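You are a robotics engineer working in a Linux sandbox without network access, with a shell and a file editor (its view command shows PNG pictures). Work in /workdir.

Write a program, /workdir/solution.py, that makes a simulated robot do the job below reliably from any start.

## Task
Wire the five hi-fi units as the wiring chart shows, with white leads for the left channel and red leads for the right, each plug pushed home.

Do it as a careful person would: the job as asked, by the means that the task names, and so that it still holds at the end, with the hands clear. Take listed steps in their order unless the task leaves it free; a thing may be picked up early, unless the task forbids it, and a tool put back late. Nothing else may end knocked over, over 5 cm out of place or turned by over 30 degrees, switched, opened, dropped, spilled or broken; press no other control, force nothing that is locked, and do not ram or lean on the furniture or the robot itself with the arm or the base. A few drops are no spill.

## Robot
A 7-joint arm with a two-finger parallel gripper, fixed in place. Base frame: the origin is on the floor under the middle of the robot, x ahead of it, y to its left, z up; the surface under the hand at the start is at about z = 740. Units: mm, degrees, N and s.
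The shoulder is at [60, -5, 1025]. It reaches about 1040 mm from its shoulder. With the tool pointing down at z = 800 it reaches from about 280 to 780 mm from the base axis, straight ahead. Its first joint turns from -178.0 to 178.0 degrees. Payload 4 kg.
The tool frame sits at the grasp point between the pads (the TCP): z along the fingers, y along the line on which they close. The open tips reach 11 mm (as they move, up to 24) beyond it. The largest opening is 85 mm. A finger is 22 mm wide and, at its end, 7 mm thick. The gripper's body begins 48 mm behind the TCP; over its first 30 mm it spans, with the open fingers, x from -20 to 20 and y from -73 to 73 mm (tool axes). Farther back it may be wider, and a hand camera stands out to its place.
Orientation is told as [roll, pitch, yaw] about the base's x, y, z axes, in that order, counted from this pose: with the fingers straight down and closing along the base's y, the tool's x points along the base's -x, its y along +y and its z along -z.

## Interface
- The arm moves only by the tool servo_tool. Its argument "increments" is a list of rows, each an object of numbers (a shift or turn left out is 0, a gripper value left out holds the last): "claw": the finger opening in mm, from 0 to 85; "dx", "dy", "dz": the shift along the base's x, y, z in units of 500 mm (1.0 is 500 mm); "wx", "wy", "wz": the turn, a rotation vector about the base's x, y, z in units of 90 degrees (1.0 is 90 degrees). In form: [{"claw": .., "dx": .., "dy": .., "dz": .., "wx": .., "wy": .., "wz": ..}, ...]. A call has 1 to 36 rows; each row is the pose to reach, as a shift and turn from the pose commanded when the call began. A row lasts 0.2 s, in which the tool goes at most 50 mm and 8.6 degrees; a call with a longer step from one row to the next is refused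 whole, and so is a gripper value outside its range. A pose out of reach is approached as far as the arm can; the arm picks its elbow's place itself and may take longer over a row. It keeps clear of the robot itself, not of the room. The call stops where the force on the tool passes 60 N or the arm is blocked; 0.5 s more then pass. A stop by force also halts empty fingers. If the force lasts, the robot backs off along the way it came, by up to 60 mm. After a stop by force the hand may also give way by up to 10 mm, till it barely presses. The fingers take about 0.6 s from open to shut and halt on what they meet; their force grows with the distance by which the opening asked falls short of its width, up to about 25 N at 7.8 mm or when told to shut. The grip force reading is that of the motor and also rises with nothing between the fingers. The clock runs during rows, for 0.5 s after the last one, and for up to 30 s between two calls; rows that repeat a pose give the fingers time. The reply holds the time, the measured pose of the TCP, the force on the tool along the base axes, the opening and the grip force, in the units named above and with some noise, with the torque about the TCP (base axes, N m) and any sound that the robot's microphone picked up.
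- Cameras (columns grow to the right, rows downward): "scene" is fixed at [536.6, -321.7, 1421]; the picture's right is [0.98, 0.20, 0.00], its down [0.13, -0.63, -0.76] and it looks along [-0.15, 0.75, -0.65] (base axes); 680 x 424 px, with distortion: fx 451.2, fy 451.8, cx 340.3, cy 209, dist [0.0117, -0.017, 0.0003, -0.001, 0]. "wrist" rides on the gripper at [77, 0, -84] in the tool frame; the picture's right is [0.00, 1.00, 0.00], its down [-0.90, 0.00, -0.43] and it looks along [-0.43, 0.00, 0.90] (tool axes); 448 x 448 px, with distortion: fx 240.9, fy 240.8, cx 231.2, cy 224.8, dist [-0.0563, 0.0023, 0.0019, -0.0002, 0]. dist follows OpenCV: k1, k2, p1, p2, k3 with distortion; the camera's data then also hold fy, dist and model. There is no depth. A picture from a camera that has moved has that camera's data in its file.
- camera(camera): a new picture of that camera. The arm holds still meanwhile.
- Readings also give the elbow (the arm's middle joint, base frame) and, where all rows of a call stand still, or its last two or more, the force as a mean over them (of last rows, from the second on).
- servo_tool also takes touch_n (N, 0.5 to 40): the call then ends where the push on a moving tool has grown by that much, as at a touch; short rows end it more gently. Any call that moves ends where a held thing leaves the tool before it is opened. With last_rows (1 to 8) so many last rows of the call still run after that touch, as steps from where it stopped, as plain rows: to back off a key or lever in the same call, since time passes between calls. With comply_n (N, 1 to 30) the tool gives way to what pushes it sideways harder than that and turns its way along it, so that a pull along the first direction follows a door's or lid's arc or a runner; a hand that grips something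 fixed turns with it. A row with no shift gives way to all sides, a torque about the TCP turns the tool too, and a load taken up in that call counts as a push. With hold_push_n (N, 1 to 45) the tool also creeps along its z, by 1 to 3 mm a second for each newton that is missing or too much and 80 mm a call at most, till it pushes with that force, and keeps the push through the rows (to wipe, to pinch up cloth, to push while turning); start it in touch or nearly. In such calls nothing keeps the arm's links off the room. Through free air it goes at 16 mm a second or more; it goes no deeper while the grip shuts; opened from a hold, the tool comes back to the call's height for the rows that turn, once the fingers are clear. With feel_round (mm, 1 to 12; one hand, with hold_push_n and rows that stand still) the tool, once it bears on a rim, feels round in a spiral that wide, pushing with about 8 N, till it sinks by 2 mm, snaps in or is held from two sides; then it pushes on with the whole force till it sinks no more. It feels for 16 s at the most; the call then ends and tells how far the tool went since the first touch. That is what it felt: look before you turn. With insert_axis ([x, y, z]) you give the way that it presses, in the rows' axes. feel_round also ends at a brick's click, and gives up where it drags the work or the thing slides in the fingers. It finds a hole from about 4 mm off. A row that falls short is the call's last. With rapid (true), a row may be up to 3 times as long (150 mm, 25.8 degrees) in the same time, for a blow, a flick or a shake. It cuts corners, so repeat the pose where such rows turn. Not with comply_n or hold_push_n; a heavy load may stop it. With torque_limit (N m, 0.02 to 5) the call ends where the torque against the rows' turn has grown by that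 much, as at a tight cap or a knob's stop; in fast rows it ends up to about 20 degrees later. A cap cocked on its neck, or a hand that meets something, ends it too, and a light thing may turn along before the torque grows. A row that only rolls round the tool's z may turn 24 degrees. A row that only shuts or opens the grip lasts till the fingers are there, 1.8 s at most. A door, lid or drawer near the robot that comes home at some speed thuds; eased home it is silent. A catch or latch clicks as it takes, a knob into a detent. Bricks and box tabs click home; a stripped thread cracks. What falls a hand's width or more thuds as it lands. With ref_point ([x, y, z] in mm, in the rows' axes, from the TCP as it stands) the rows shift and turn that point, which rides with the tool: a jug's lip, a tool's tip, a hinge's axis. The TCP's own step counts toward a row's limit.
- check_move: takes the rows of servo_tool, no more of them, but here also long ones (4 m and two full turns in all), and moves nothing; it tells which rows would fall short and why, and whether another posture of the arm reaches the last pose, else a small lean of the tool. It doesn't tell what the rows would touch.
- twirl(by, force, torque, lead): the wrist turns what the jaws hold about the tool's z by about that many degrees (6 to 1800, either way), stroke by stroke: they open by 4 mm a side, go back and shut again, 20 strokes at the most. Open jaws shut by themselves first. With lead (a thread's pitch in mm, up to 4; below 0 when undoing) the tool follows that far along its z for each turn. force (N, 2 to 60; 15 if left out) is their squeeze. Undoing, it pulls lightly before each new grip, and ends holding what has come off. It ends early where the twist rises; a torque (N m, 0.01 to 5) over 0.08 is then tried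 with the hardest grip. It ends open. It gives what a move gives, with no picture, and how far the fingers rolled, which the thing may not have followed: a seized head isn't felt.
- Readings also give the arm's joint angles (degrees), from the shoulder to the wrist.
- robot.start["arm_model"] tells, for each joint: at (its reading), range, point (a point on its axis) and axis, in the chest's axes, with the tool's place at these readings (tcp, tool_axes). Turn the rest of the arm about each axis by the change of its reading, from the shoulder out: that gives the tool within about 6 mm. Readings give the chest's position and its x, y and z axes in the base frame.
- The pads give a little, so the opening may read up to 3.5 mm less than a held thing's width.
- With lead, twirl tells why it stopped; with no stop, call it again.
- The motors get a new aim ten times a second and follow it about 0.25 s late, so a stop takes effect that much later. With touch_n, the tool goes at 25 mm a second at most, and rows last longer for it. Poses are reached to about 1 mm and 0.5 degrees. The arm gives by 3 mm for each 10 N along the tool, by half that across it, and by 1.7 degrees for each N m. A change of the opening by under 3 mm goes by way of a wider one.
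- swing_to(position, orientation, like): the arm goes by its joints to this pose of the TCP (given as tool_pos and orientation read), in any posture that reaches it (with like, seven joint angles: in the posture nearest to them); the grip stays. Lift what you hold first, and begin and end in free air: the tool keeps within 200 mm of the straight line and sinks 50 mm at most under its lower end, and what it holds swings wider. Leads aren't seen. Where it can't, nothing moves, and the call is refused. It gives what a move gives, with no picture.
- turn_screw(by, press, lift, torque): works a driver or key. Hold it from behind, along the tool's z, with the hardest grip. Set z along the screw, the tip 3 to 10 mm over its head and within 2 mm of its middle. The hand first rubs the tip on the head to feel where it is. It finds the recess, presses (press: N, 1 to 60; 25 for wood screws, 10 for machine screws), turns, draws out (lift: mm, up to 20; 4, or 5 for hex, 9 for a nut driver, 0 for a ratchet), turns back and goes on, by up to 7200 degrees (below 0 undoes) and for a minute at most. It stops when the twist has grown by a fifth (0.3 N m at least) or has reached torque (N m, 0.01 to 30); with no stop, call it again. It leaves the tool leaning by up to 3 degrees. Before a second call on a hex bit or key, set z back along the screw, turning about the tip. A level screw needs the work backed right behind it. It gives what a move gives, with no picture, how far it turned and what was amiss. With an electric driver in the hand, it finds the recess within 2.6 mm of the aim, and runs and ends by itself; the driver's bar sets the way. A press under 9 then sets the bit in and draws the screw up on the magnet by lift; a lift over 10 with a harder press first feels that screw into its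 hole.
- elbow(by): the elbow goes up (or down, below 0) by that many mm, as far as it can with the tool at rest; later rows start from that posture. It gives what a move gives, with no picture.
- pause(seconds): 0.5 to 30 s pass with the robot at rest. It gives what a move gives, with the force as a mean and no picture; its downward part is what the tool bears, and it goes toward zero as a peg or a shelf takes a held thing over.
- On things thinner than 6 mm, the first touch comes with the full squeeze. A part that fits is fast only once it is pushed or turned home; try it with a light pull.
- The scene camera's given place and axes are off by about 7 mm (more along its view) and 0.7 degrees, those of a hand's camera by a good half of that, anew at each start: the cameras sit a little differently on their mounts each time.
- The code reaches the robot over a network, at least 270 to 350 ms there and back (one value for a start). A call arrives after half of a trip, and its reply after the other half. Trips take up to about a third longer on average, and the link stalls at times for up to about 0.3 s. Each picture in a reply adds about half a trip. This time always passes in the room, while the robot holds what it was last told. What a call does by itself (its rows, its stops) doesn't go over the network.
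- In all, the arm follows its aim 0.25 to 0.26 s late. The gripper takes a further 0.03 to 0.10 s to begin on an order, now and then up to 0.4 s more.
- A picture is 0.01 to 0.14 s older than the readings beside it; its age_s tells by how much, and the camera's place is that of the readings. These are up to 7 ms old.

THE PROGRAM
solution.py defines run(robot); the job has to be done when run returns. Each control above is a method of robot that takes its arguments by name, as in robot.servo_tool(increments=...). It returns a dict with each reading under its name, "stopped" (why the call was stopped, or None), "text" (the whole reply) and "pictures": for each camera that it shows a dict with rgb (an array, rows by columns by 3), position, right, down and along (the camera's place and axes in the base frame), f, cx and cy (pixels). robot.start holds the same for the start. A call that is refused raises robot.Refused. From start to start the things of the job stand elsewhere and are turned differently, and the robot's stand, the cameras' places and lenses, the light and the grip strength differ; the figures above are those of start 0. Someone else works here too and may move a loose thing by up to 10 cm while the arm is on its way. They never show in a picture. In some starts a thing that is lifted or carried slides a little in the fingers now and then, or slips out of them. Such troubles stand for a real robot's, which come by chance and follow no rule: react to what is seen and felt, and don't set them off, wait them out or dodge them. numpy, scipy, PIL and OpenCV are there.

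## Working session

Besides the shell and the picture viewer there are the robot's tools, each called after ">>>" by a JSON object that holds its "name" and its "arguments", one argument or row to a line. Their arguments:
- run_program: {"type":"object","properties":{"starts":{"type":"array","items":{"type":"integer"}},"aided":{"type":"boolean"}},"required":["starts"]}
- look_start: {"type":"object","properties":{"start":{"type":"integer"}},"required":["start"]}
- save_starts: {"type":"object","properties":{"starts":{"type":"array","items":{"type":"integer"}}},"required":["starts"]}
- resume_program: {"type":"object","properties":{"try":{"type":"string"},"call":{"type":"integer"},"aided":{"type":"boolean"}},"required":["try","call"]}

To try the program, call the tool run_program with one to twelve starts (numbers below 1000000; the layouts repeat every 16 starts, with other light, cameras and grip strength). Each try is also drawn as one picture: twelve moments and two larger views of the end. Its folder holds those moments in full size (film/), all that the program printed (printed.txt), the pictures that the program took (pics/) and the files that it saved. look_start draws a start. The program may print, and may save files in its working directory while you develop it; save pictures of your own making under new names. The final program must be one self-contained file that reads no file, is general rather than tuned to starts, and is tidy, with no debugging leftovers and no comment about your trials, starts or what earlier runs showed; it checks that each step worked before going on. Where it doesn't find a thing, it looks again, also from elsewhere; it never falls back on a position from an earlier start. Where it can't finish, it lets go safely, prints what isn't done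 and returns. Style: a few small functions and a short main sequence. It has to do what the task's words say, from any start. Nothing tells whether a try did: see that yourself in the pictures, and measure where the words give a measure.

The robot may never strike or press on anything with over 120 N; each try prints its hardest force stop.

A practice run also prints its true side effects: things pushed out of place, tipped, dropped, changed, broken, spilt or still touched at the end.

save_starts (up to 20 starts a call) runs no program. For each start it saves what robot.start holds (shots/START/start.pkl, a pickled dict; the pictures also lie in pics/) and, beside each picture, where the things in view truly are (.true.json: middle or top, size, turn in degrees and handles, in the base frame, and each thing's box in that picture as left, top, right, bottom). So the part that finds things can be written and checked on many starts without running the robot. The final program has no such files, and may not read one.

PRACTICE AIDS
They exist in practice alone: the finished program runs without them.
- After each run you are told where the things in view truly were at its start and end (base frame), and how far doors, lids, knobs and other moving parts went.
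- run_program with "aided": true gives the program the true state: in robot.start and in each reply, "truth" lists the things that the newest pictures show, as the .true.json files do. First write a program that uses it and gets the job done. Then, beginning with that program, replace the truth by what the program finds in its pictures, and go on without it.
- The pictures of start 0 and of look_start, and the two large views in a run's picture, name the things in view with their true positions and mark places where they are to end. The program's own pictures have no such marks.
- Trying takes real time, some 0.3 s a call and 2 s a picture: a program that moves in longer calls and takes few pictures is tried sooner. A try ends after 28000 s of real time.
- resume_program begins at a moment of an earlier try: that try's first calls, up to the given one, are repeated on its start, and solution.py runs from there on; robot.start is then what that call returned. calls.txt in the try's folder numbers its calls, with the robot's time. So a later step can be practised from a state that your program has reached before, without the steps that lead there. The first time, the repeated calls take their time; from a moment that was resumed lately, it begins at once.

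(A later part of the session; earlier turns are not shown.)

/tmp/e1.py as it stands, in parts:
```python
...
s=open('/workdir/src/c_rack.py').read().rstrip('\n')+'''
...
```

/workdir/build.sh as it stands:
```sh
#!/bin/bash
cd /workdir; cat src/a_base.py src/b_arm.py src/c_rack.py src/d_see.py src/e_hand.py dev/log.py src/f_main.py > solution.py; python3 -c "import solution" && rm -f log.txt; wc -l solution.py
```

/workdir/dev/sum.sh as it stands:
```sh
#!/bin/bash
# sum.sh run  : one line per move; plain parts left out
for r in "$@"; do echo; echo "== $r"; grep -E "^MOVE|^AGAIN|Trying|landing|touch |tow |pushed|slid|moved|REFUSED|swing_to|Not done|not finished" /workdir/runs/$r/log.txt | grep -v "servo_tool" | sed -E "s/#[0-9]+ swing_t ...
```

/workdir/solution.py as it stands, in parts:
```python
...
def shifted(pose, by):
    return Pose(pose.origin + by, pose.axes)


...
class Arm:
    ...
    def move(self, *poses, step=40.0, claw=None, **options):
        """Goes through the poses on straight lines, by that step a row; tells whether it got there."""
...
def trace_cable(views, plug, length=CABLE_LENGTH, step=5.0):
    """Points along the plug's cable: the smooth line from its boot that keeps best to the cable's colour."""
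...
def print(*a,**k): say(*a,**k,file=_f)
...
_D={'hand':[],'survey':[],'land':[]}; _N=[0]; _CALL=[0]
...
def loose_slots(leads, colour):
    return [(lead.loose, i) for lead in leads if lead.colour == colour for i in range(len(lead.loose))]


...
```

>>> {"name": "run_program", "arguments": {
  "starts": [3201,3204,3209,3215]
}}

```text
start 3201: the program ran to its end; ended at 913 s after 470 calls; force stops 0; side effects: none; picture: runs/027_start3201/film.png
truly, at the start (base frame, mm): white jack lead middle [340.0, 245.0, 743.0]; white jack plug middle [424.0, 337.0, 747.0], turned 128.0 degrees; white jack plug middle [449.0, 306.0, 747.0], turned 128.0 degrees; red jack lead middle [430.0, 208.0, 743.0]; red jack plug middle [504.0, 308.0, 747.0], turned 134.0 degrees; red jack plug middle [532.0, 279.0, 747.0], turned 134.0 degrees; white jack lead middle [186.0, 297.0, 743.0]; white jack plug middle [265.0, 394.0, 747.0], turned 131.0 degrees; white jack plug middle [292.0, 364.0, 747.0], turned 131.0 degrees; red jack lead middle [307.0, 349.0, 743.0]; red jack plug middle [373.0, 457.0, 747.0], turned 124.0 degrees; red jack plug middle [395.0, 423.0, 747.0], turned 124.0 degrees; white jack lead middle [514.0, 149.0, 744.0]; white jack plug middle [578.0, 263.0, 747.0], turned 143.0 degrees; white jack plug middle [602.0, 227.0, 747.0], turned 144.0 degrees; red jack lead middle [540.0, 102.0, 744.0]
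truly, at the end (base frame, mm): white jack lead middle [398.0, 330.0, 757.0]; white jack plug middle [451.0, 447.0, 774.0], turned 135.0 degrees; red jack lead middle [419.0, 308.0, 758.0]; red jack plug middle [473.0, 425.0, 774.0], turned 135.0 degrees; red jack plug middle [537.0, 361.0, 774.0], turned 134.0 degrees; white jack lead middle [401.0, 353.0, 764.0]; white jack plug middle [387.0, 511.0, 774.0], turned 135.0 degrees; white jack plug middle [559.0, 339.0, 774.0], turned 135.0 degrees; red jack lead middle [432.0, 327.0, 757.0]; red jack plug middle [408.0, 490.0, 774.0], turned 135.0 degrees; red jack plug middle [580.0, 318.0, 774.0], turned 134.0 degrees; white jack lead middle [587.0, 152.0, 758.0]; white jack plug middle [601.0, 297.0, 774.0], turned 135.0 degrees; white jack plug middle [730.0, 168.0, 774.0], turned 134.0 degrees; red jack lead middle [604.0, 135.0, 759.0]; red jack plug middle [622.0, 276.0, 774.0], turned 135.0 degrees
left [] moves 20

start 3204: the program ran to its end; ended at 1062 s after 547 calls; force stops 0; side effects: none; picture: runs/027_start3204/film.png
truly, at the start (base frame, mm): white jack lead middle [281.0, 297.0, 743.0]; white jack plug middle [347.0, 403.0, 747.0], turned 139.0 degrees; white jack plug middle [377.0, 377.0, 747.0], turned 139.0 degrees; red jack lead middle [367.0, 271.0, 743.0]; red jack plug middle [436.0, 374.0, 747.0], turned 137.0 degrees; red jack plug middle [466.0, 346.0, 747.0], turned 137.0 degrees; white jack lead middle [96.0, 425.0, 743.0]; white jack plug middle [208.0, 478.0, 747.0], turned 106.0 degrees; white jack plug middle [219.0, 439.0, 747.0], turned 106.0 degrees; red jack lead middle [233.0, 413.0, 743.0]; red jack plug middle [293.0, 524.0, 747.0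], turned 133.0 degrees; red jack plug middle [321.0, 495.0, 747.0], turned 133.0 degrees; white jack lead middle [402.0, 205.0, 743.0]; white jack plug middle [475.0, 306.0, 747.0], turned 135.0 degrees; white jack plug middle [503.0, 277.0, 747.0], turned 135.0 degrees; red jack lead middle [473.0, 195.0, 743.0]
truly, at the end (base frame, mm): white jack lead middle [327.0, 401.0, 757.0]; white jack plug middle [381.0, 517.0, 774.0], turned 135.0 degrees; white jack plug middle [445.0, 453.0, 774.0], turned 135.0 degrees; red jack lead middle [349.0, 379.0, 757.0]; red jack plug middle [402.0, 496.0, 774.0], turned 135.0 degrees; red jack plug middle [467.0, 431.0, 774.0], turned 135.0 degrees; white jack lead middle [330.0, 424.0, 763.0]; white jack plug middle [316.0, 582.0, 774.0], turned 135.0 degrees; white jack plug middle [488.0, 410.0, 774.0], turned 135.0 degrees; red jack lead middle [357.0, 398.0, 762.0]; red jack plug middle [337.0, 561.0, 774.0], turned 135.0 degrees; red jack plug middle [509.0, 389.0, 774.0], turned 134.0 degrees; white jack lead middle [515.0, 223.0, 760.0]; white jack plug middle [530.0, 368.0, 774.0], turned 135.0 degrees; white jack plug middle [660.0, 238.0, 774.0], turned 135.0 degrees; red jack lead middle [537.0, 202.0, 757.0]
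4 trouble: the fingers do not hold the right thing
left [] moves 23

start 3209: the program ran to its end; ended at 1002 s after 518 calls; force stops 0; side effects: none; picture: runs/027_start3209/film.png
truly, at the start (base frame, mm): white jack lead middle [284.0, -322.0, 743.0]; white jack plug middle [384.0, -395.0, 747.0], turned 44.0 degrees; white jack plug middle [355.0, -423.0, 747.0], turned 44.0 degrees; red jack lead middle [263.0, -404.0, 743.0]; red jack plug middle [354.0, -489.0, 747.0], turned 37.0 degrees; red jack plug middle [322.0, -514.0, 747.0], turned 37.0 degrees; white jack lead middle [550.0, -234.0, 743.0]; white jack plug middle [645.0, -318.0, 747.0], turned 30.0 degrees; white jack plug middle [610.0, -338.0, 747.0], turned 30.0 degrees; red jack lead middle [439.0, -264.0, 743.0]; red jack plug middle [499.0, -373.0, 747.0], turned 19.0 degrees; red jack plug middle [461.0, -386.0, 747.0], turned 19.0 degrees; white jack lead middle [170.0, -449.0, 743.0]; white jack plug middle [272.0, -520.0, 747.0], turned 46.0 degrees; white jack plug middle [244.0, -549.0, 747.0], turned 46.0 degrees; red jack lead middle [114.0, -497.0, 743.0]
truly, at the end (base frame, mm): white jack lead middle [363.0, -365.0, 757.0]; white jack plug middle [482.0, -416.0, 774.0], turned 44.0 degrees; white jack plug middle [417.0, -481.0, 774.0], turned 44.0 degrees; red jack lead middle [343.0, -385.0, 757.0]; red jack plug middle [461.0, -437.0, 774.0], turned 45.0 degrees; red jack plug middle [396.0, -502.0, 774.0], turned 44.0 degrees; white jack lead middle [385.0, -368.0, 765.0]; white jack plug middle [547.0, -351.0, 774.0], turned 45.0 degrees; white jack plug middle [375.0, -523.0, 774.0], turned 45.0 degrees; red jack lead middle [368.0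, -385.0, 763.0]; red jack plug middle [525.0, -373.0, 774.0], turned 46.0 degrees; red jack plug middle [354.0, -544.0, 774.0], turned 44.0 degrees; white jack lead middle [188.0, -550.0, 757.0]; white jack plug middle [332.0, -566.0, 774.0], turned 44.0 degrees; white jack plug middle [203.0, -695.0, 774.0], turned 44.0 degrees; red jack lead middle [166.0, -571.0, 762.0]
left [] moves 21

start 3215: the program ran to its end; ended at 1056 s after 555 calls; force stops 0; side effects: none; picture: runs/027_start3215/film.png
truly, at the start (base frame, mm): white jack lead middle [275.0, -5.0, 743.0]; white jack plug middle [403.0, -6.0, 747.0], turned 87.0 degrees; white jack plug middle [389.0, -41.0, 747.0], turned 81.0 degrees; red jack lead middle [337.0, -94.0, 743.0]; red jack plug middle [460.0, -91.0, 747.0], turned 84.0 degrees; red jack plug middle [457.0, -132.0, 747.0], turned 79.0 degrees; white jack lead middle [375.0, 120.0, 743.0]; white jack plug middle [494.0, 158.0, 747.0], turned 98.0 degrees; white jack plug middle [499.0, 118.0, 747.0], turned 98.0 degrees; red jack lead middle [383.0, 28.0, 743.0]; red jack plug middle [504.0, 39.0, 747.0], turned 91.0 degrees; red jack plug middle [505.0, -1.0, 747.0], turned 91.0 degrees; white jack lead middle [330.0, -205.0, 743.0]; white jack plug middle [451.0, -174.0, 747.0], turned 95.0 degrees; white jack plug middle [454.0, -214.0, 747.0], turned 95.0 degrees; red jack lead middle [337.0, -283.0, 743.0]
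truly, at the end (base frame, mm): white jack lead middle [415.0, -4.0, 757.0]; white jack plug middle [535.0, 47.0, 774.0], turned 90.0 degrees; white jack plug middle [535.0, -45.0, 774.0], turned 90.0 degrees; red jack lead middle [415.0, -27.0, 757.0]; red jack plug middle [535.0, 17.0, 774.0], turned 90.0 degrees; red jack plug middle [535.0, -75.0, 774.0], turned 90.0 degrees; white jack lead middle [433.0, 17.0, 763.0]; white jack plug middle [535.0, 138.0, 774.0], turned 90.0 degrees; white jack plug middle [535.0, -104.0, 774.0], turned 89.0 degrees; red jack lead middle [453.0, -14.0, 768.0]; red jack plug middle [535.0, 108.0, 774.0], turned -90.0 degrees; red jack plug middle [535.0, -135.0, 774.0], turned -90.0 degrees; white jack lead middle [422.0, -257.0, 758.0]; white jack plug middle [535.0, -165.0, 774.0], turned 91.0 degrees; white jack plug middle [535.0, -348.0, 774.0], turned 89.0 degrees; red jack lead middle [422.0, -286.0, 760.0]
left [] moves 23
```

```bash
cd /workdir && dev/sum.sh 027_start3201 027_start3204 027_start3209 027_start3215 | cut -c1-210; grep -c SWAP runs/027*/log.txt; python3 dev/verify.py v1.png 027_start3201 027_start3204 027_start3209 027_start3215
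```

```text
== 027_start3201
 SWING 
 0 r [-73 220] -14 0.71 PARK > w [-189 249] [-207 254] -15 0.99 > r [-240 230] [-182 219] -6 0.91 > r [-66 259] [-120 239] -11 0.78 
 1 w [-114 136] -6 0.92 194 slid [-2.2 0 0.4] OK 
 2 w [-112 92] -33 0.85 102 OK 
 3 r [-79 58] -6 0.79 164 OK 
 4 r [-76 25] -30 0.8 72 OK 
 5 r [-181 218] -9 0.92 12 slid [0.5 0.6 2.2] OK > w [-207 254] [-206 238] -24 0.99 
 6 r [-122 246] 19 0.8 255 OK 
 7 w [-207 237] -20 1.0 42 OK > w [-188 290] [-173 278] 78 0.98 
 8 w [-173 278] 78 0.98 285 OK 
 9 r [-72 -146] -6 0.8 PARK > r [-240 -140] [-229 -155] -49 0.87 > r [-82 -107] [-98 -108] -18 0.79 
 10 r [-98 -108] -18 0.79 PARK > w [-65 -69] [-101 -69] -3 0.84 > w [-57 -27] [-90 -28] -1 0.82 > r [-240 -95] [-213 -123] -23 0.86 
 11 r [-129 -279] -26 0.85 PARK > r [-138 -315] [-209 -296] 5 0.92 
 12 w [-68 -186] -1 0.85 -109 OK > w [-73 -225] [-46 -230] -11 0.88 > r [-229 -155] [-248 -106] 147 0.72 > r [-212 -123] [-206 -116] -18 0.72 
 13 w [-46 -230] -11 0.88 -261 OK > r [-248 -106] [-219 -130] -33 0.81 
 14 w [-101 -69] -3 0.84 -201 OK > w [-90 -28] [-79 -26] 30 0.87 > r [-219 -130] [-201 -158] -40 0.61 > r [-207 -116] [-180 -131] -12 0.88 
 15 w [-79 -26] 30 0.87 -18 OK > r [-180 -131] [-162 -115] -12 0.9 
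 16 r [-162 -115] -12 0.9 -48 OK 
 17 r [-200 -159] -65 0.84 -231 slid [2.5 0 0.8] OK 
 18 r [-239 -263] -3 0.88 -139 OK > r [-208 -296] [-189 -302] -77 0.9 
 19 r [-189 -302] -77 0.9 -290 OK 
== 027_start3204
 SWING 
 0 r [-76 224] -5 0.8 PARK > r [-240 230] [-177 167] -26 0.89 > r [-74 264] [-81 261] -3 0.8 
 1 r [-177 167] -26 0.89 PARK 
 2 w [-120 137] 1 0.83 197 OK > w [-118 101] [-100 84] -25 0.84 > r [-234 171] [-191 156] -40 0.89 
 3 w [-100 84] -25 0.84 105 OK 
 4 r [-188 154] -39 0.74 PARK landing [0.16, -31, 0, 23, 1, 0] Trying again: the fingers do not hold the right thing > r [-188 154] [-168 138] -42 0.89 
 5 r [-168 138] -42 0.89 PARK landing [0.37, -14, 3, 23, 1, 1] tow 0.22 [-216 170 743] -31 [-295 170 747] > r [-168 138] [-246 131] -57 0.9 
 6 r [-79 56] -2 0.79 167 pushed [-17 0.8 -2] True > r [-78 16] [-64 16] -33 0.8 
 7 r [-64 16] -33 0.8 75 OK 
 8 r [-81 260] -5 0.79 258 OK > w [-184 265] [-179 274] -24 0.91 > w [-165 297] [-163 299] -27 0.34 
 9 r [-238 129] -85 0.88 15 OK 
 10 w [-164 297] -30 0.93 288 touch 4.3 OK > w [-179 274] [-119 199] -51 0.82 
 11 w [-119 199] -51 0.82 45 landing [0.08, -7, 2, 23, 1, 0] OK 
 12 w [-57 -180] -6 0.85 PARK > w [-240 -175] [-224 -141] 38 0.85 > w [-64 -218] [-117 -205] 12 0.89 
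 13 w [-100 -61] -3 0.84 PARK > w [-100 -20] [-176 -15] -19 0.92 
 14 w [-118 -206] 12 0.87 PARK > w [-223 -141] [-256 -163] 33 0.88 > r [-117 -273] [-154 -265] -9 0.87 > r [-120 -307] [-150 -301] -11 0.88 
 15 r [-54 -99] -14 0.83 -45 OK > r [-62 -138] [-47 -143] -15 0.77 
 16 r [-47 -143] -15 0.77 -228 OK 
 17 r [-154 -265] -9 0.87 -136 OK > w [-235 -213] [-216 -202] 22 0.87 > r [-150 -301] [-117 -312] -36 0.82 
 18 r [-117 -312] -36 0.82 -288 OK > w [-216 -202] [-151 -230] 33 0.87 
 19 w [-151 -230] 33 0.87 -258 OK > w [-251 -157] [-243 -150] 96 0.87 
 20 w [-243 -150] 96 0.87 -106 OK 
 21 w [-179 -14] -23 0.91 -15 slid [-2 0 1.9] OK > w [-238 -62] [-214 -105] -88 0.89 
 22 w [-214 -105] -88 0.89 -198 OK 
== 027_start3209
 SWING > w [31 388] [31 388] -14 0.0 
 0 r [-52 211] -28 0.72 PARK > w [31 388] [31 388] -14 0.0 > r [-240 240] [-233 234] -48 0.91 > r [-35 247] [-109 272] -34 0.79 
 1 w [-101 146] 1 0.79 199 OK > w [-101 106] [-90 102] -34 0.78 > w [31 388] [31 388] -14 0.0 
 2 w [-90 102] -34 0.78 107 OK > w [31 388] [31 388] -14 0.0 > r [-233 234] [-235 225] -66 0.89 
 3 r [-56 58] -12 0.73 169 OK > w [31 388] [31 388] -14 0.0 > w [20 348] [20 348] -17 0.51 
 4 r [-61 23] -27 0.73 77 OK > w [31 388] [31 388] -14 0.0 
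 5 r [-108 271] -41 0.82 260 OK > w [31 388] [31 388] -14 0.0 > r [-235 225] [-237 214] -87 0.88 
 6 r [-237 214] -87 0.88 17 OK > w [31 388] [31 388] -14 0.0 > w [19 349] [20 348] -17 0.41 
 7 w [20 348] -17 0.41 47 tow 1.91 [-163 382 743] 66 [-295 300 747] > w [31 388] [-114 348] 3 0.7 > w [20 348] [-130 283] 3 0.89 
 8 w [-130 283] 3 0.89 47 OK > w [-114 348] [-133 288] 49 0.92 
 9 w [-133 288] 49 0.92 290 OK 
 10 r [-98 -98] -3 0.77 PARK > r [-98 -139] [-174 -133] 7 0.88 > r [-240 -95] [-234 -89] 6 0.85 
 11 r [-174 -133] 7 0.88 PARK 
 12 w [-85 -206] 0 0.84 -256 OK > w [-78 -171] [-70 -166] 25 0.88 
 13 w [-70 -166] 25 0.88 -104 OK 
 14 w [-92 -63] 2 0.86 -196 OK > r [-239 -137] [-237 -150] -6 0.83 > r [-229 -84] [-214 -137] -18 0.77 
 15 w [-90 -28] 46 0.77 -13 OK 
 16 r [-112 -294] -11 0.77 -134 OK > r [-122 -332] [-114 -328] -54 0.79 
 17 r [-114 -328] -54 0.79 -285 OK 
 18 r [-214 -133] -13 0.82 -43 landing [2.2, -34, 7, 23, 1, 0] tow 0.08 [-260 -122 743] -16 [-283 -88 747] > r [-214 -133] [-235 -98] -15 0.84 
 19 r [-235 -98] -15 0.84 -43 OK > r [-237 -149] [-217 -163] -87 0.8 
 20 r [-217 -163] -87 0.8 -226 OK 
== 027_start3215
 SWING 
 0 r [-92 -142] 1 0.84 PARK > r [-96 -101] [-188 -107] -12 0.86 
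 1 w [-148 -222] 7 0.9 -257 pushed [-28.4 0.2 -0.9] False slid [0.5 -0.1 1.1] OK 
 2 w [-158 -177] 21 0.85 -106 OK 
 3 r [-54 -286] -29 0.85 -136 landing [0.16, 0, -3, 23, 0, 0] pushed [-11.9 0.5 -2.3] True 
 4 r [-70 -318] -48 0.85 -287 OK 
 5 r [-188 -107] -12 0.89 PARK 
 6 w [-98 -65] 5 0.89 -198 OK > w [-102 -25] [-96 -31] 48 0.91 > r [-241 -105] [-226 -126] -13 0.81 
 7 w [-96 -31] 48 0.91 -15 OK 
 8 r [-226 -126] -13 0.81 -45 landing [1.16, 35, 0, 11, 1, 0] tow 0.09 [-277 -111 743] -21 [-285 -78 747] > r [-226 -126] [-235 -94] -20 0.87 
 9 r [-235 -94] -20 0.87 -45 OK > r [-234 -144] [-217 -161] -89 0.83 
 10 r [-217 -161] -89 0.83 -228 slid [-2.5 0 0.8] OK 
 11 r [-49 149] -3 0.79 PARK > r [-49 189] [-148 197] -18 0.93 > r [-240 150] [-236 137] -27 0.91 
 12 r [-148 197] -18 0.93 PARK > r [-240 205] [-213 190] -30 0.94 
 13 w [-150 143] -6 0.95 197 OK > w [-163 111] [-124 83] -16 0.87 > r [-230 139] [-208 161] -27 0.91 
 14 w [-124 83] -16 0.87 105 landing [0.11, -7, 3, 23, 1, 0] pushed [-12.9 0.5 -2.4] True > r [-206 191] [-166 162] -9 0.89 > r [-208 161] [-156 144] 3 0.79 
 15 r [-156 144] 3 0.79 PARK landing [1.11, 52, 4, 23, 1, 0] tow 0.1 [-223 150 743] -15 [-295 137 747] > r [-156 144] [-225 126] 0 0.93 
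 16 r [-171 163] -12 0.88 PARK landing [0.3, 21, -1, 23, 0, 1] tow 0.1 [-213 174 743] -19 [-283 169 747] > r [-171 163] [-240 149] -15 0.92 > r [-225 126] [-233 104] -46 0.89 
 17 r [-94 60] -3 0.8 167 OK > r [-96 21] [-62 8] -27 0.81 > r [-240 149] [-237 160] -12 0.82 > r [-233 104] [-234 139] -36 0.86 
 18 r [-62 8] -27 0.81 75 landing [0.13, -13, 0, 23, 1, 0] OK 
 19 w [-53 266] 9 0.85 45 pushed [-12.2 0.7 -2.3] True > w [-59 306] [-74 269] 48 0.85 
 20 w [-74 269] 48 0.85 289 pushed [-46.2 0.2 -1.1] False slid [0 -0.2 -0.4] pushed [-12.7 0.5 -1.8] True 
 21 r [-241 166] -18 0.92 258 landing [0.46, 29, 3, 23, 1, 0] pushed [-11.2 0.6 -2.1] True > r [-239 143] [-225 130] -129 0.91 
 22 r [-225 130] -129 0.91 15 slid [-2 -0.1 -0.4] pushed [-13.6 0.8 -1.6] True 
runs/027_start3201/log.txt:0
runs/027_start3204/log.txt:0
runs/027_start3209/log.txt:0
runs/027_start3215/log.txt:0
```

View /workdir/pics/v1.png

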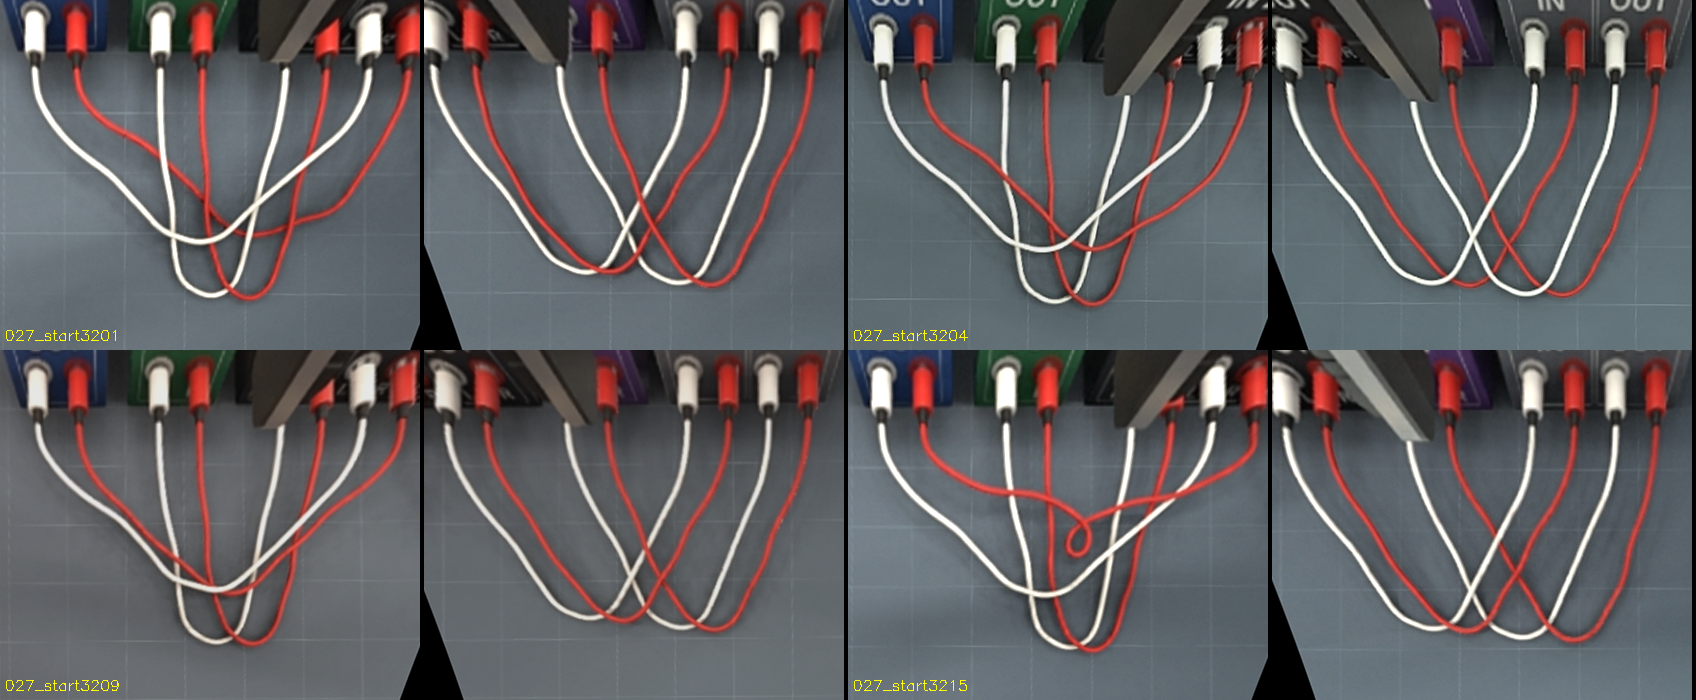

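```bash
cd /workdir && cat > dev/xfault2.py <<'EOF'

# ---- fault injection (development only)
_park, _leave, _follow, _plan = park, leave_plug, follow, plan_landing
_F = {'park': 0, 'leave': 0, 'swap': 0}
def park(arm, held, place):
    _F['park'] += 1
    if _F['park'] in (2, 4):
        place = place * [0, 1, 1] + [-318 if _F['park'] == 2 else -300, 0, 0]; print('Trying: injected brink', place)
    _park(arm, held, place)
def leave_plug(arm):
    _F['leave'] += 1
    if _F['leave'] in (2, 9, 14):
        arm.move(shifted(arm.aim, [-14, 0, 0]), step=1, touch_n={2: 9, 9: 12, 14: 15}[_F['leave']]); print('Trying: injected pull')
    _leave(arm)
def follow(leads, views, taken):
    _follow(leads, views, taken)
    for lead in leads:
        if lead.wired and lead.loose:
            _F['swap'] += 1
            slots = [s for s in loose_slots(leads, lead.colour) if s[0] is not lead.loose]
            if _F['swap'] in (2, 5) and slots:
                loose, i = min(slots, key=lambda s: np.linalg.norm(s[0][s[1]].centre - lead.loose[0].centre))
                views_ok = cdist(trace_cable(views, lead.loose[0])[-12:, :2], [[-40, _D['sockets'][lead.wired[0]][1]]]).min()
                print('Trying: injected swap', round(views_ok))
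                if views_ok < 18: loose[i], lead.loose[0] = lead.loose[0], loose[i]
def plan_landing(*a):
    return _plan(*a)._replace(crossed=False)
EOF
./build.sh && cat dev/xfault2.py >> solution.py && sed -i 's/|REFUSED|/|SWAP|REFUSED|/' dev/sum.sh
```

```text
1131 solution.py
```

>>> {"name": "run_program", "arguments": {
  "starts": [3215,3204,3202,3205]
}}

```text
start 3215: the program ran to its end; ended at 1524 s after 811 calls; force stops 0; side effects: none; picture: runs/028_start3215/film.png
truly, at the start (base frame, mm): white jack lead middle [275.0, -5.0, 743.0]; white jack plug middle [403.0, -6.0, 747.0], turned 87.0 degrees; white jack plug middle [389.0, -41.0, 747.0], turned 81.0 degrees; red jack lead middle [337.0, -94.0, 743.0]; red jack plug middle [460.0, -91.0, 747.0], turned 84.0 degrees; red jack plug middle [457.0, -132.0, 747.0], turned 79.0 degrees; white jack lead middle [375.0, 120.0, 743.0]; white jack plug middle [494.0, 158.0, 747.0], turned 98.0 degrees; white jack plug middle [499.0, 118.0, 747.0], turned 98.0 degrees; red jack lead middle [383.0, 28.0, 743.0]; red jack plug middle [504.0, 39.0, 747.0], turned 91.0 degrees; red jack plug middle [505.0, -1.0, 747.0], turned 91.0 degrees; white jack lead middle [330.0, -205.0, 743.0]; white jack plug middle [451.0, -174.0, 747.0], turned 95.0 degrees; white jack plug middle [454.0, -214.0, 747.0], turned 95.0 degrees; red jack lead middle [337.0, -283.0, 743.0]
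truly, at the end (base frame, mm): white jack lead middle [415.0, 4.0, 755.0]; white jack plug middle [535.0, -45.0, 774.0], turned 89.0 degrees; red jack lead middle [414.0, -29.0, 758.0]; red jack plug middle [535.0, 17.0, 774.0], turned 90.0 degrees; red jack plug middle [535.0, -75.0, 774.0], turned 90.0 degrees; white jack lead middle [433.0, 17.0, 760.0]; white jack plug middle [535.0, -104.0, 774.0], turned 89.0 degrees; red jack lead middle [432.0, -9.0, 766.0]; red jack plug middle [535.0, -135.0, 774.0], turned 91.0 degrees; white jack lead middle [422.0, -257.0, 759.0]; white jack plug middle [535.0, -165.0, 774.0], turned 91.0 degrees; white jack plug middle [535.0, -348.0, 774.0], turned 90.0 degrees; red jack lead middle [422.0, -287.0, 759.0]; red jack plug middle [535.0, -195.0, 774.0], turned 91.0 degrees; red jack plug middle [535.0, -378.0, 774.0], turned 91.0 degrees; white jack lead middle [419.0, -332.0, 757.0]
32 trouble: the fingers came down on something
left [] moves 34

start 3204: the program ran to its end; ended at 2240 s after 1255 calls; force stops 0; side effects: none; picture: runs/028_start3204/film.png
truly, at the start (base frame, mm): white jack lead middle [281.0, 297.0, 743.0]; white jack plug middle [347.0, 403.0, 747.0], turned 139.0 degrees; white jack plug middle [377.0, 377.0, 747.0], turned 139.0 degrees; red jack lead middle [367.0, 271.0, 743.0]; red jack plug middle [436.0, 374.0, 747.0], turned 137.0 degrees; red jack plug middle [466.0, 346.0, 747.0], turned 137.0 degrees; white jack lead middle [96.0, 425.0, 743.0]; white jack plug middle [208.0, 478.0, 747.0], turned 106.0 degrees; white jack plug middle [219.0, 439.0, 747.0], turned 106.0 degrees; red jack lead middle [233.0, 413.0, 743.0]; red jack plug middle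 [293.0, 524.0, 747.0], turned 133.0 degrees; red jack plug middle [321.0, 495.0, 747.0], turned 133.0 degrees; white jack lead middle [402.0, 205.0, 743.0]; white jack plug middle [475.0, 306.0, 747.0], turned 135.0 degrees; white jack plug middle [503.0, 277.0, 747.0], turned 135.0 degrees; red jack lead middle [473.0, 195.0, 743.0]
truly, at the end (base frame, mm): white jack lead middle [338.0, 394.0, 754.0]; white jack plug middle [381.0, 517.0, 774.0], turned 135.0 degrees; white jack plug middle [445.0, 453.0, 774.0], turned 134.0 degrees; red jack lead middle [348.0, 379.0, 758.0]; red jack plug middle [402.0, 496.0, 774.0], turned 135.0 degrees; red jack plug middle [467.0, 431.0, 774.0], turned 135.0 degrees; white jack lead middle [330.0, 424.0, 760.0]; white jack plug middle [316.0, 582.0, 774.0], turned 135.0 degrees; white jack plug middle [488.0, 410.0, 774.0], turned 135.0 degrees; red jack lead middle [355.0, 401.0, 759.0]; red jack plug middle [337.0, 561.0, 774.0], turned 135.0 degrees; red jack plug middle [509.0, 389.0, 774.0], turned 136.0 degrees; white jack lead middle [495.0, 113.0, 753.0]; white jack plug middle [660.0, 238.0, 774.0], turned 135.0 degrees; white jack plug middle [383.0, 7.0, 663.0], turned -4.0 degrees; red jack lead middle [535.0, 202.0, 762.0]
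16 trouble: the plug sits badly in the fingers
17 trouble: the plug did not go in
20 trouble: the plug is not where it was
21 trouble: the plug is not where it was
22 trouble: the fingers do not hold the right thing
23 trouble: the plug is not where it was
24 trouble: the plug is not where it was
25 trouble: the fingers do not hold the right thing
26 trouble: the plug is not where it was
27 trouble: the plug is not where it was
33 trouble: the fingers do not hold the right thing
34 trouble: the plug is not where it was
37 trouble: the plug is not where it was
38 trouble: the fingers do not hold the right thing
39 trouble: the plug is not where it was
40 trouble: the plug is not where it was
41 trouble: the fingers do not hold the right thing
42 trouble: the plug is not where it was
43 trouble: the plug is not where it was
44 trouble: the fingers do not hold the right thing
45 trouble: the plug is not where it was
46 trouble: the plug is not where it was
47 trouble: the fingers do not hold the right thing
48 trouble: the plug is not where it was
left [('selector', 'OUT', 'white')] moves 49

start 3202: the program ran to its end; ended at 1461 s after 807 calls; force stops 0; side effects: none; picture: runs/028_start3202/film.png
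truly, at the start (base frame, mm): white jack lead middle [357.0, -96.0, 743.0]; white jack plug middle [478.0, -66.0, 747.0], turned 95.0 degrees; white jack plug middle [481.0, -106.0, 747.0], turned 95.0 degrees; red jack lead middle [405.0, -167.0, 743.0]; red jack plug middle [527.0, -144.0, 747.0], turned 91.0 degrees; red jack plug middle [528.0, -184.0, 747.0], turned 91.0 degrees; white jack lead middle [338.0, 118.0, 743.0]; white jack plug middle [463.0, 116.0, 747.0], turned 79.0 degrees; white jack plug middle [455.0, 76.0, 747.0], turned 79.0 degrees; red jack lead middle [404.0, -31.0, 743.0]; red jack plug middle [513.0, 28.0, 747.0], turned 109.0 degrees; red jack plug middle [526.0, -10.0, 747.0], turned 109.0 degrees; white jack lead middle [369.0, -236.0, 743.0]; white jack plug middle [492.0, -216.0, 747.0], turned 90.0 degrees; white jack plug middle [492.0, -256.0, 747.0], turned 90.0 degrees; red jack lead middle [391.0, -296.0, 743.0]
truly, at the end (base frame, mm): white jack lead middle [465.0, -53.0, 757.0]; white jack plug middle [585.0, -3.0, 774.0], turned 90.0 degrees; white jack plug middle [585.0, -95.0, 774.0], turned 89.0 degrees; red jack lead middle [465.0, -79.0, 757.0]; red jack plug middle [585.0, -33.0, 774.0], turned 90.0 degrees; red jack plug middle [585.0, -125.0, 774.0], turned 90.0 degrees; white jack lead middle [483.0, -33.0, 763.0]; white jack plug middle [585.0, 88.0, 774.0], turned 90.0 degrees; white jack plug middle [585.0, -154.0, 774.0], turned 89.0 degrees; red jack lead middle [482.0, -61.0, 764.0]; red jack plug middle [585.0, 58.0, 774.0], turned 90.0 degrees; red jack plug middle [585.0, -184.0, 774.0], turned 89.0 degrees; white jack lead middle [473.0, -306.0, 758.0]; white jack plug middle [585.0, -214.0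, 774.0], turned 89.0 degrees; white jack plug middle [585.0, -397.0, 774.0], turned 89.0 degrees; red jack lead middle [472.0, -333.0, 760.0]
14 trouble: the fingers do not hold the right thing
15 trouble: the plug sits badly in the fingers
19 trouble: the plug is not where it was
20 trouble: the plug is not where it was
left [] moves 30

start 3205: the program ran to its end; ended at 956 s after 490 calls; force stops 0; side effects: none; picture: runs/028_start3205/film.png
truly, at the start (base frame, mm): white jack lead middle [354.0, -57.0, 743.0]; white jack plug middle [478.0, -58.0, 747.0], turned 81.0 degrees; white jack plug middle [472.0, -97.0, 747.0], turned 81.0 degrees; red jack lead middle [432.0, -134.0, 743.0]; red jack plug middle [556.0, -140.0, 747.0], turned 77.0 degrees; red jack plug middle [548.0, -180.0, 747.0], turned 78.0 degrees; white jack lead middle [431.0, 154.0, 743.0]; white jack plug middle [551.0, 122.0, 747.0], turned 66.0 degrees; white jack plug middle [535.0, 85.0, 747.0], turned 66.0 degrees; red jack lead middle [343.0, 33.0, 743.0]; red jack plug middle [468.0, 28.0, 747.0], turned 78.0 degrees; red jack plug middle [459.0, -12.0, 747.0], turned 78.0 degrees; white jack lead middle [330.0, -237.0, 743.0]; white jack plug middle [453.0, -218.0, 747.0], turned 90.0 degrees; white jack plug middle [453.0, -258.0, 747.0], turned 90.0 degrees; red jack lead middle [422.0, -276.0, 746.0]
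truly, at the end (base frame, mm): white jack lead middle [481.0, -25.0, 766.0]; white jack plug middle [585.0, -3.0, 774.0], turned 90.0 degrees; white jack plug middle [585.0, -95.0, 774.0], turned 90.0 degrees; red jack lead middle [464.0, -80.0, 758.0]; red jack plug middle [585.0, -33.0, 774.0], turned 90.0 degrees; red jack plug middle [585.0, -125.0, 774.0], turned 90.0 degrees; white jack lead middle [483.0, -29.0, 783.0]; white jack plug middle [585.0, 88.0, 774.0], turned 90.0 degrees; white jack plug middle [585.0, -155.0, 774.0], turned 90.0 degrees; red jack lead middle [483.0, -63.0, 766.0]; red jack plug middle [585.0, 58.0, 774.0], turned 91.0 degrees; red jack plug middle [585.0, -185.0, 774.0], turned 91.0 degrees; white jack lead middle [472.0, -307.0, 758.0]; white jack plug middle [585.0, -215.0, 774.0], turned 90.0 degrees; white jack plug middle [585.0, -397.0, 774.0], turned 89.0 degrees; red jack lead middle [472.0, -337.0, 764.0]
left [] moves 21
```

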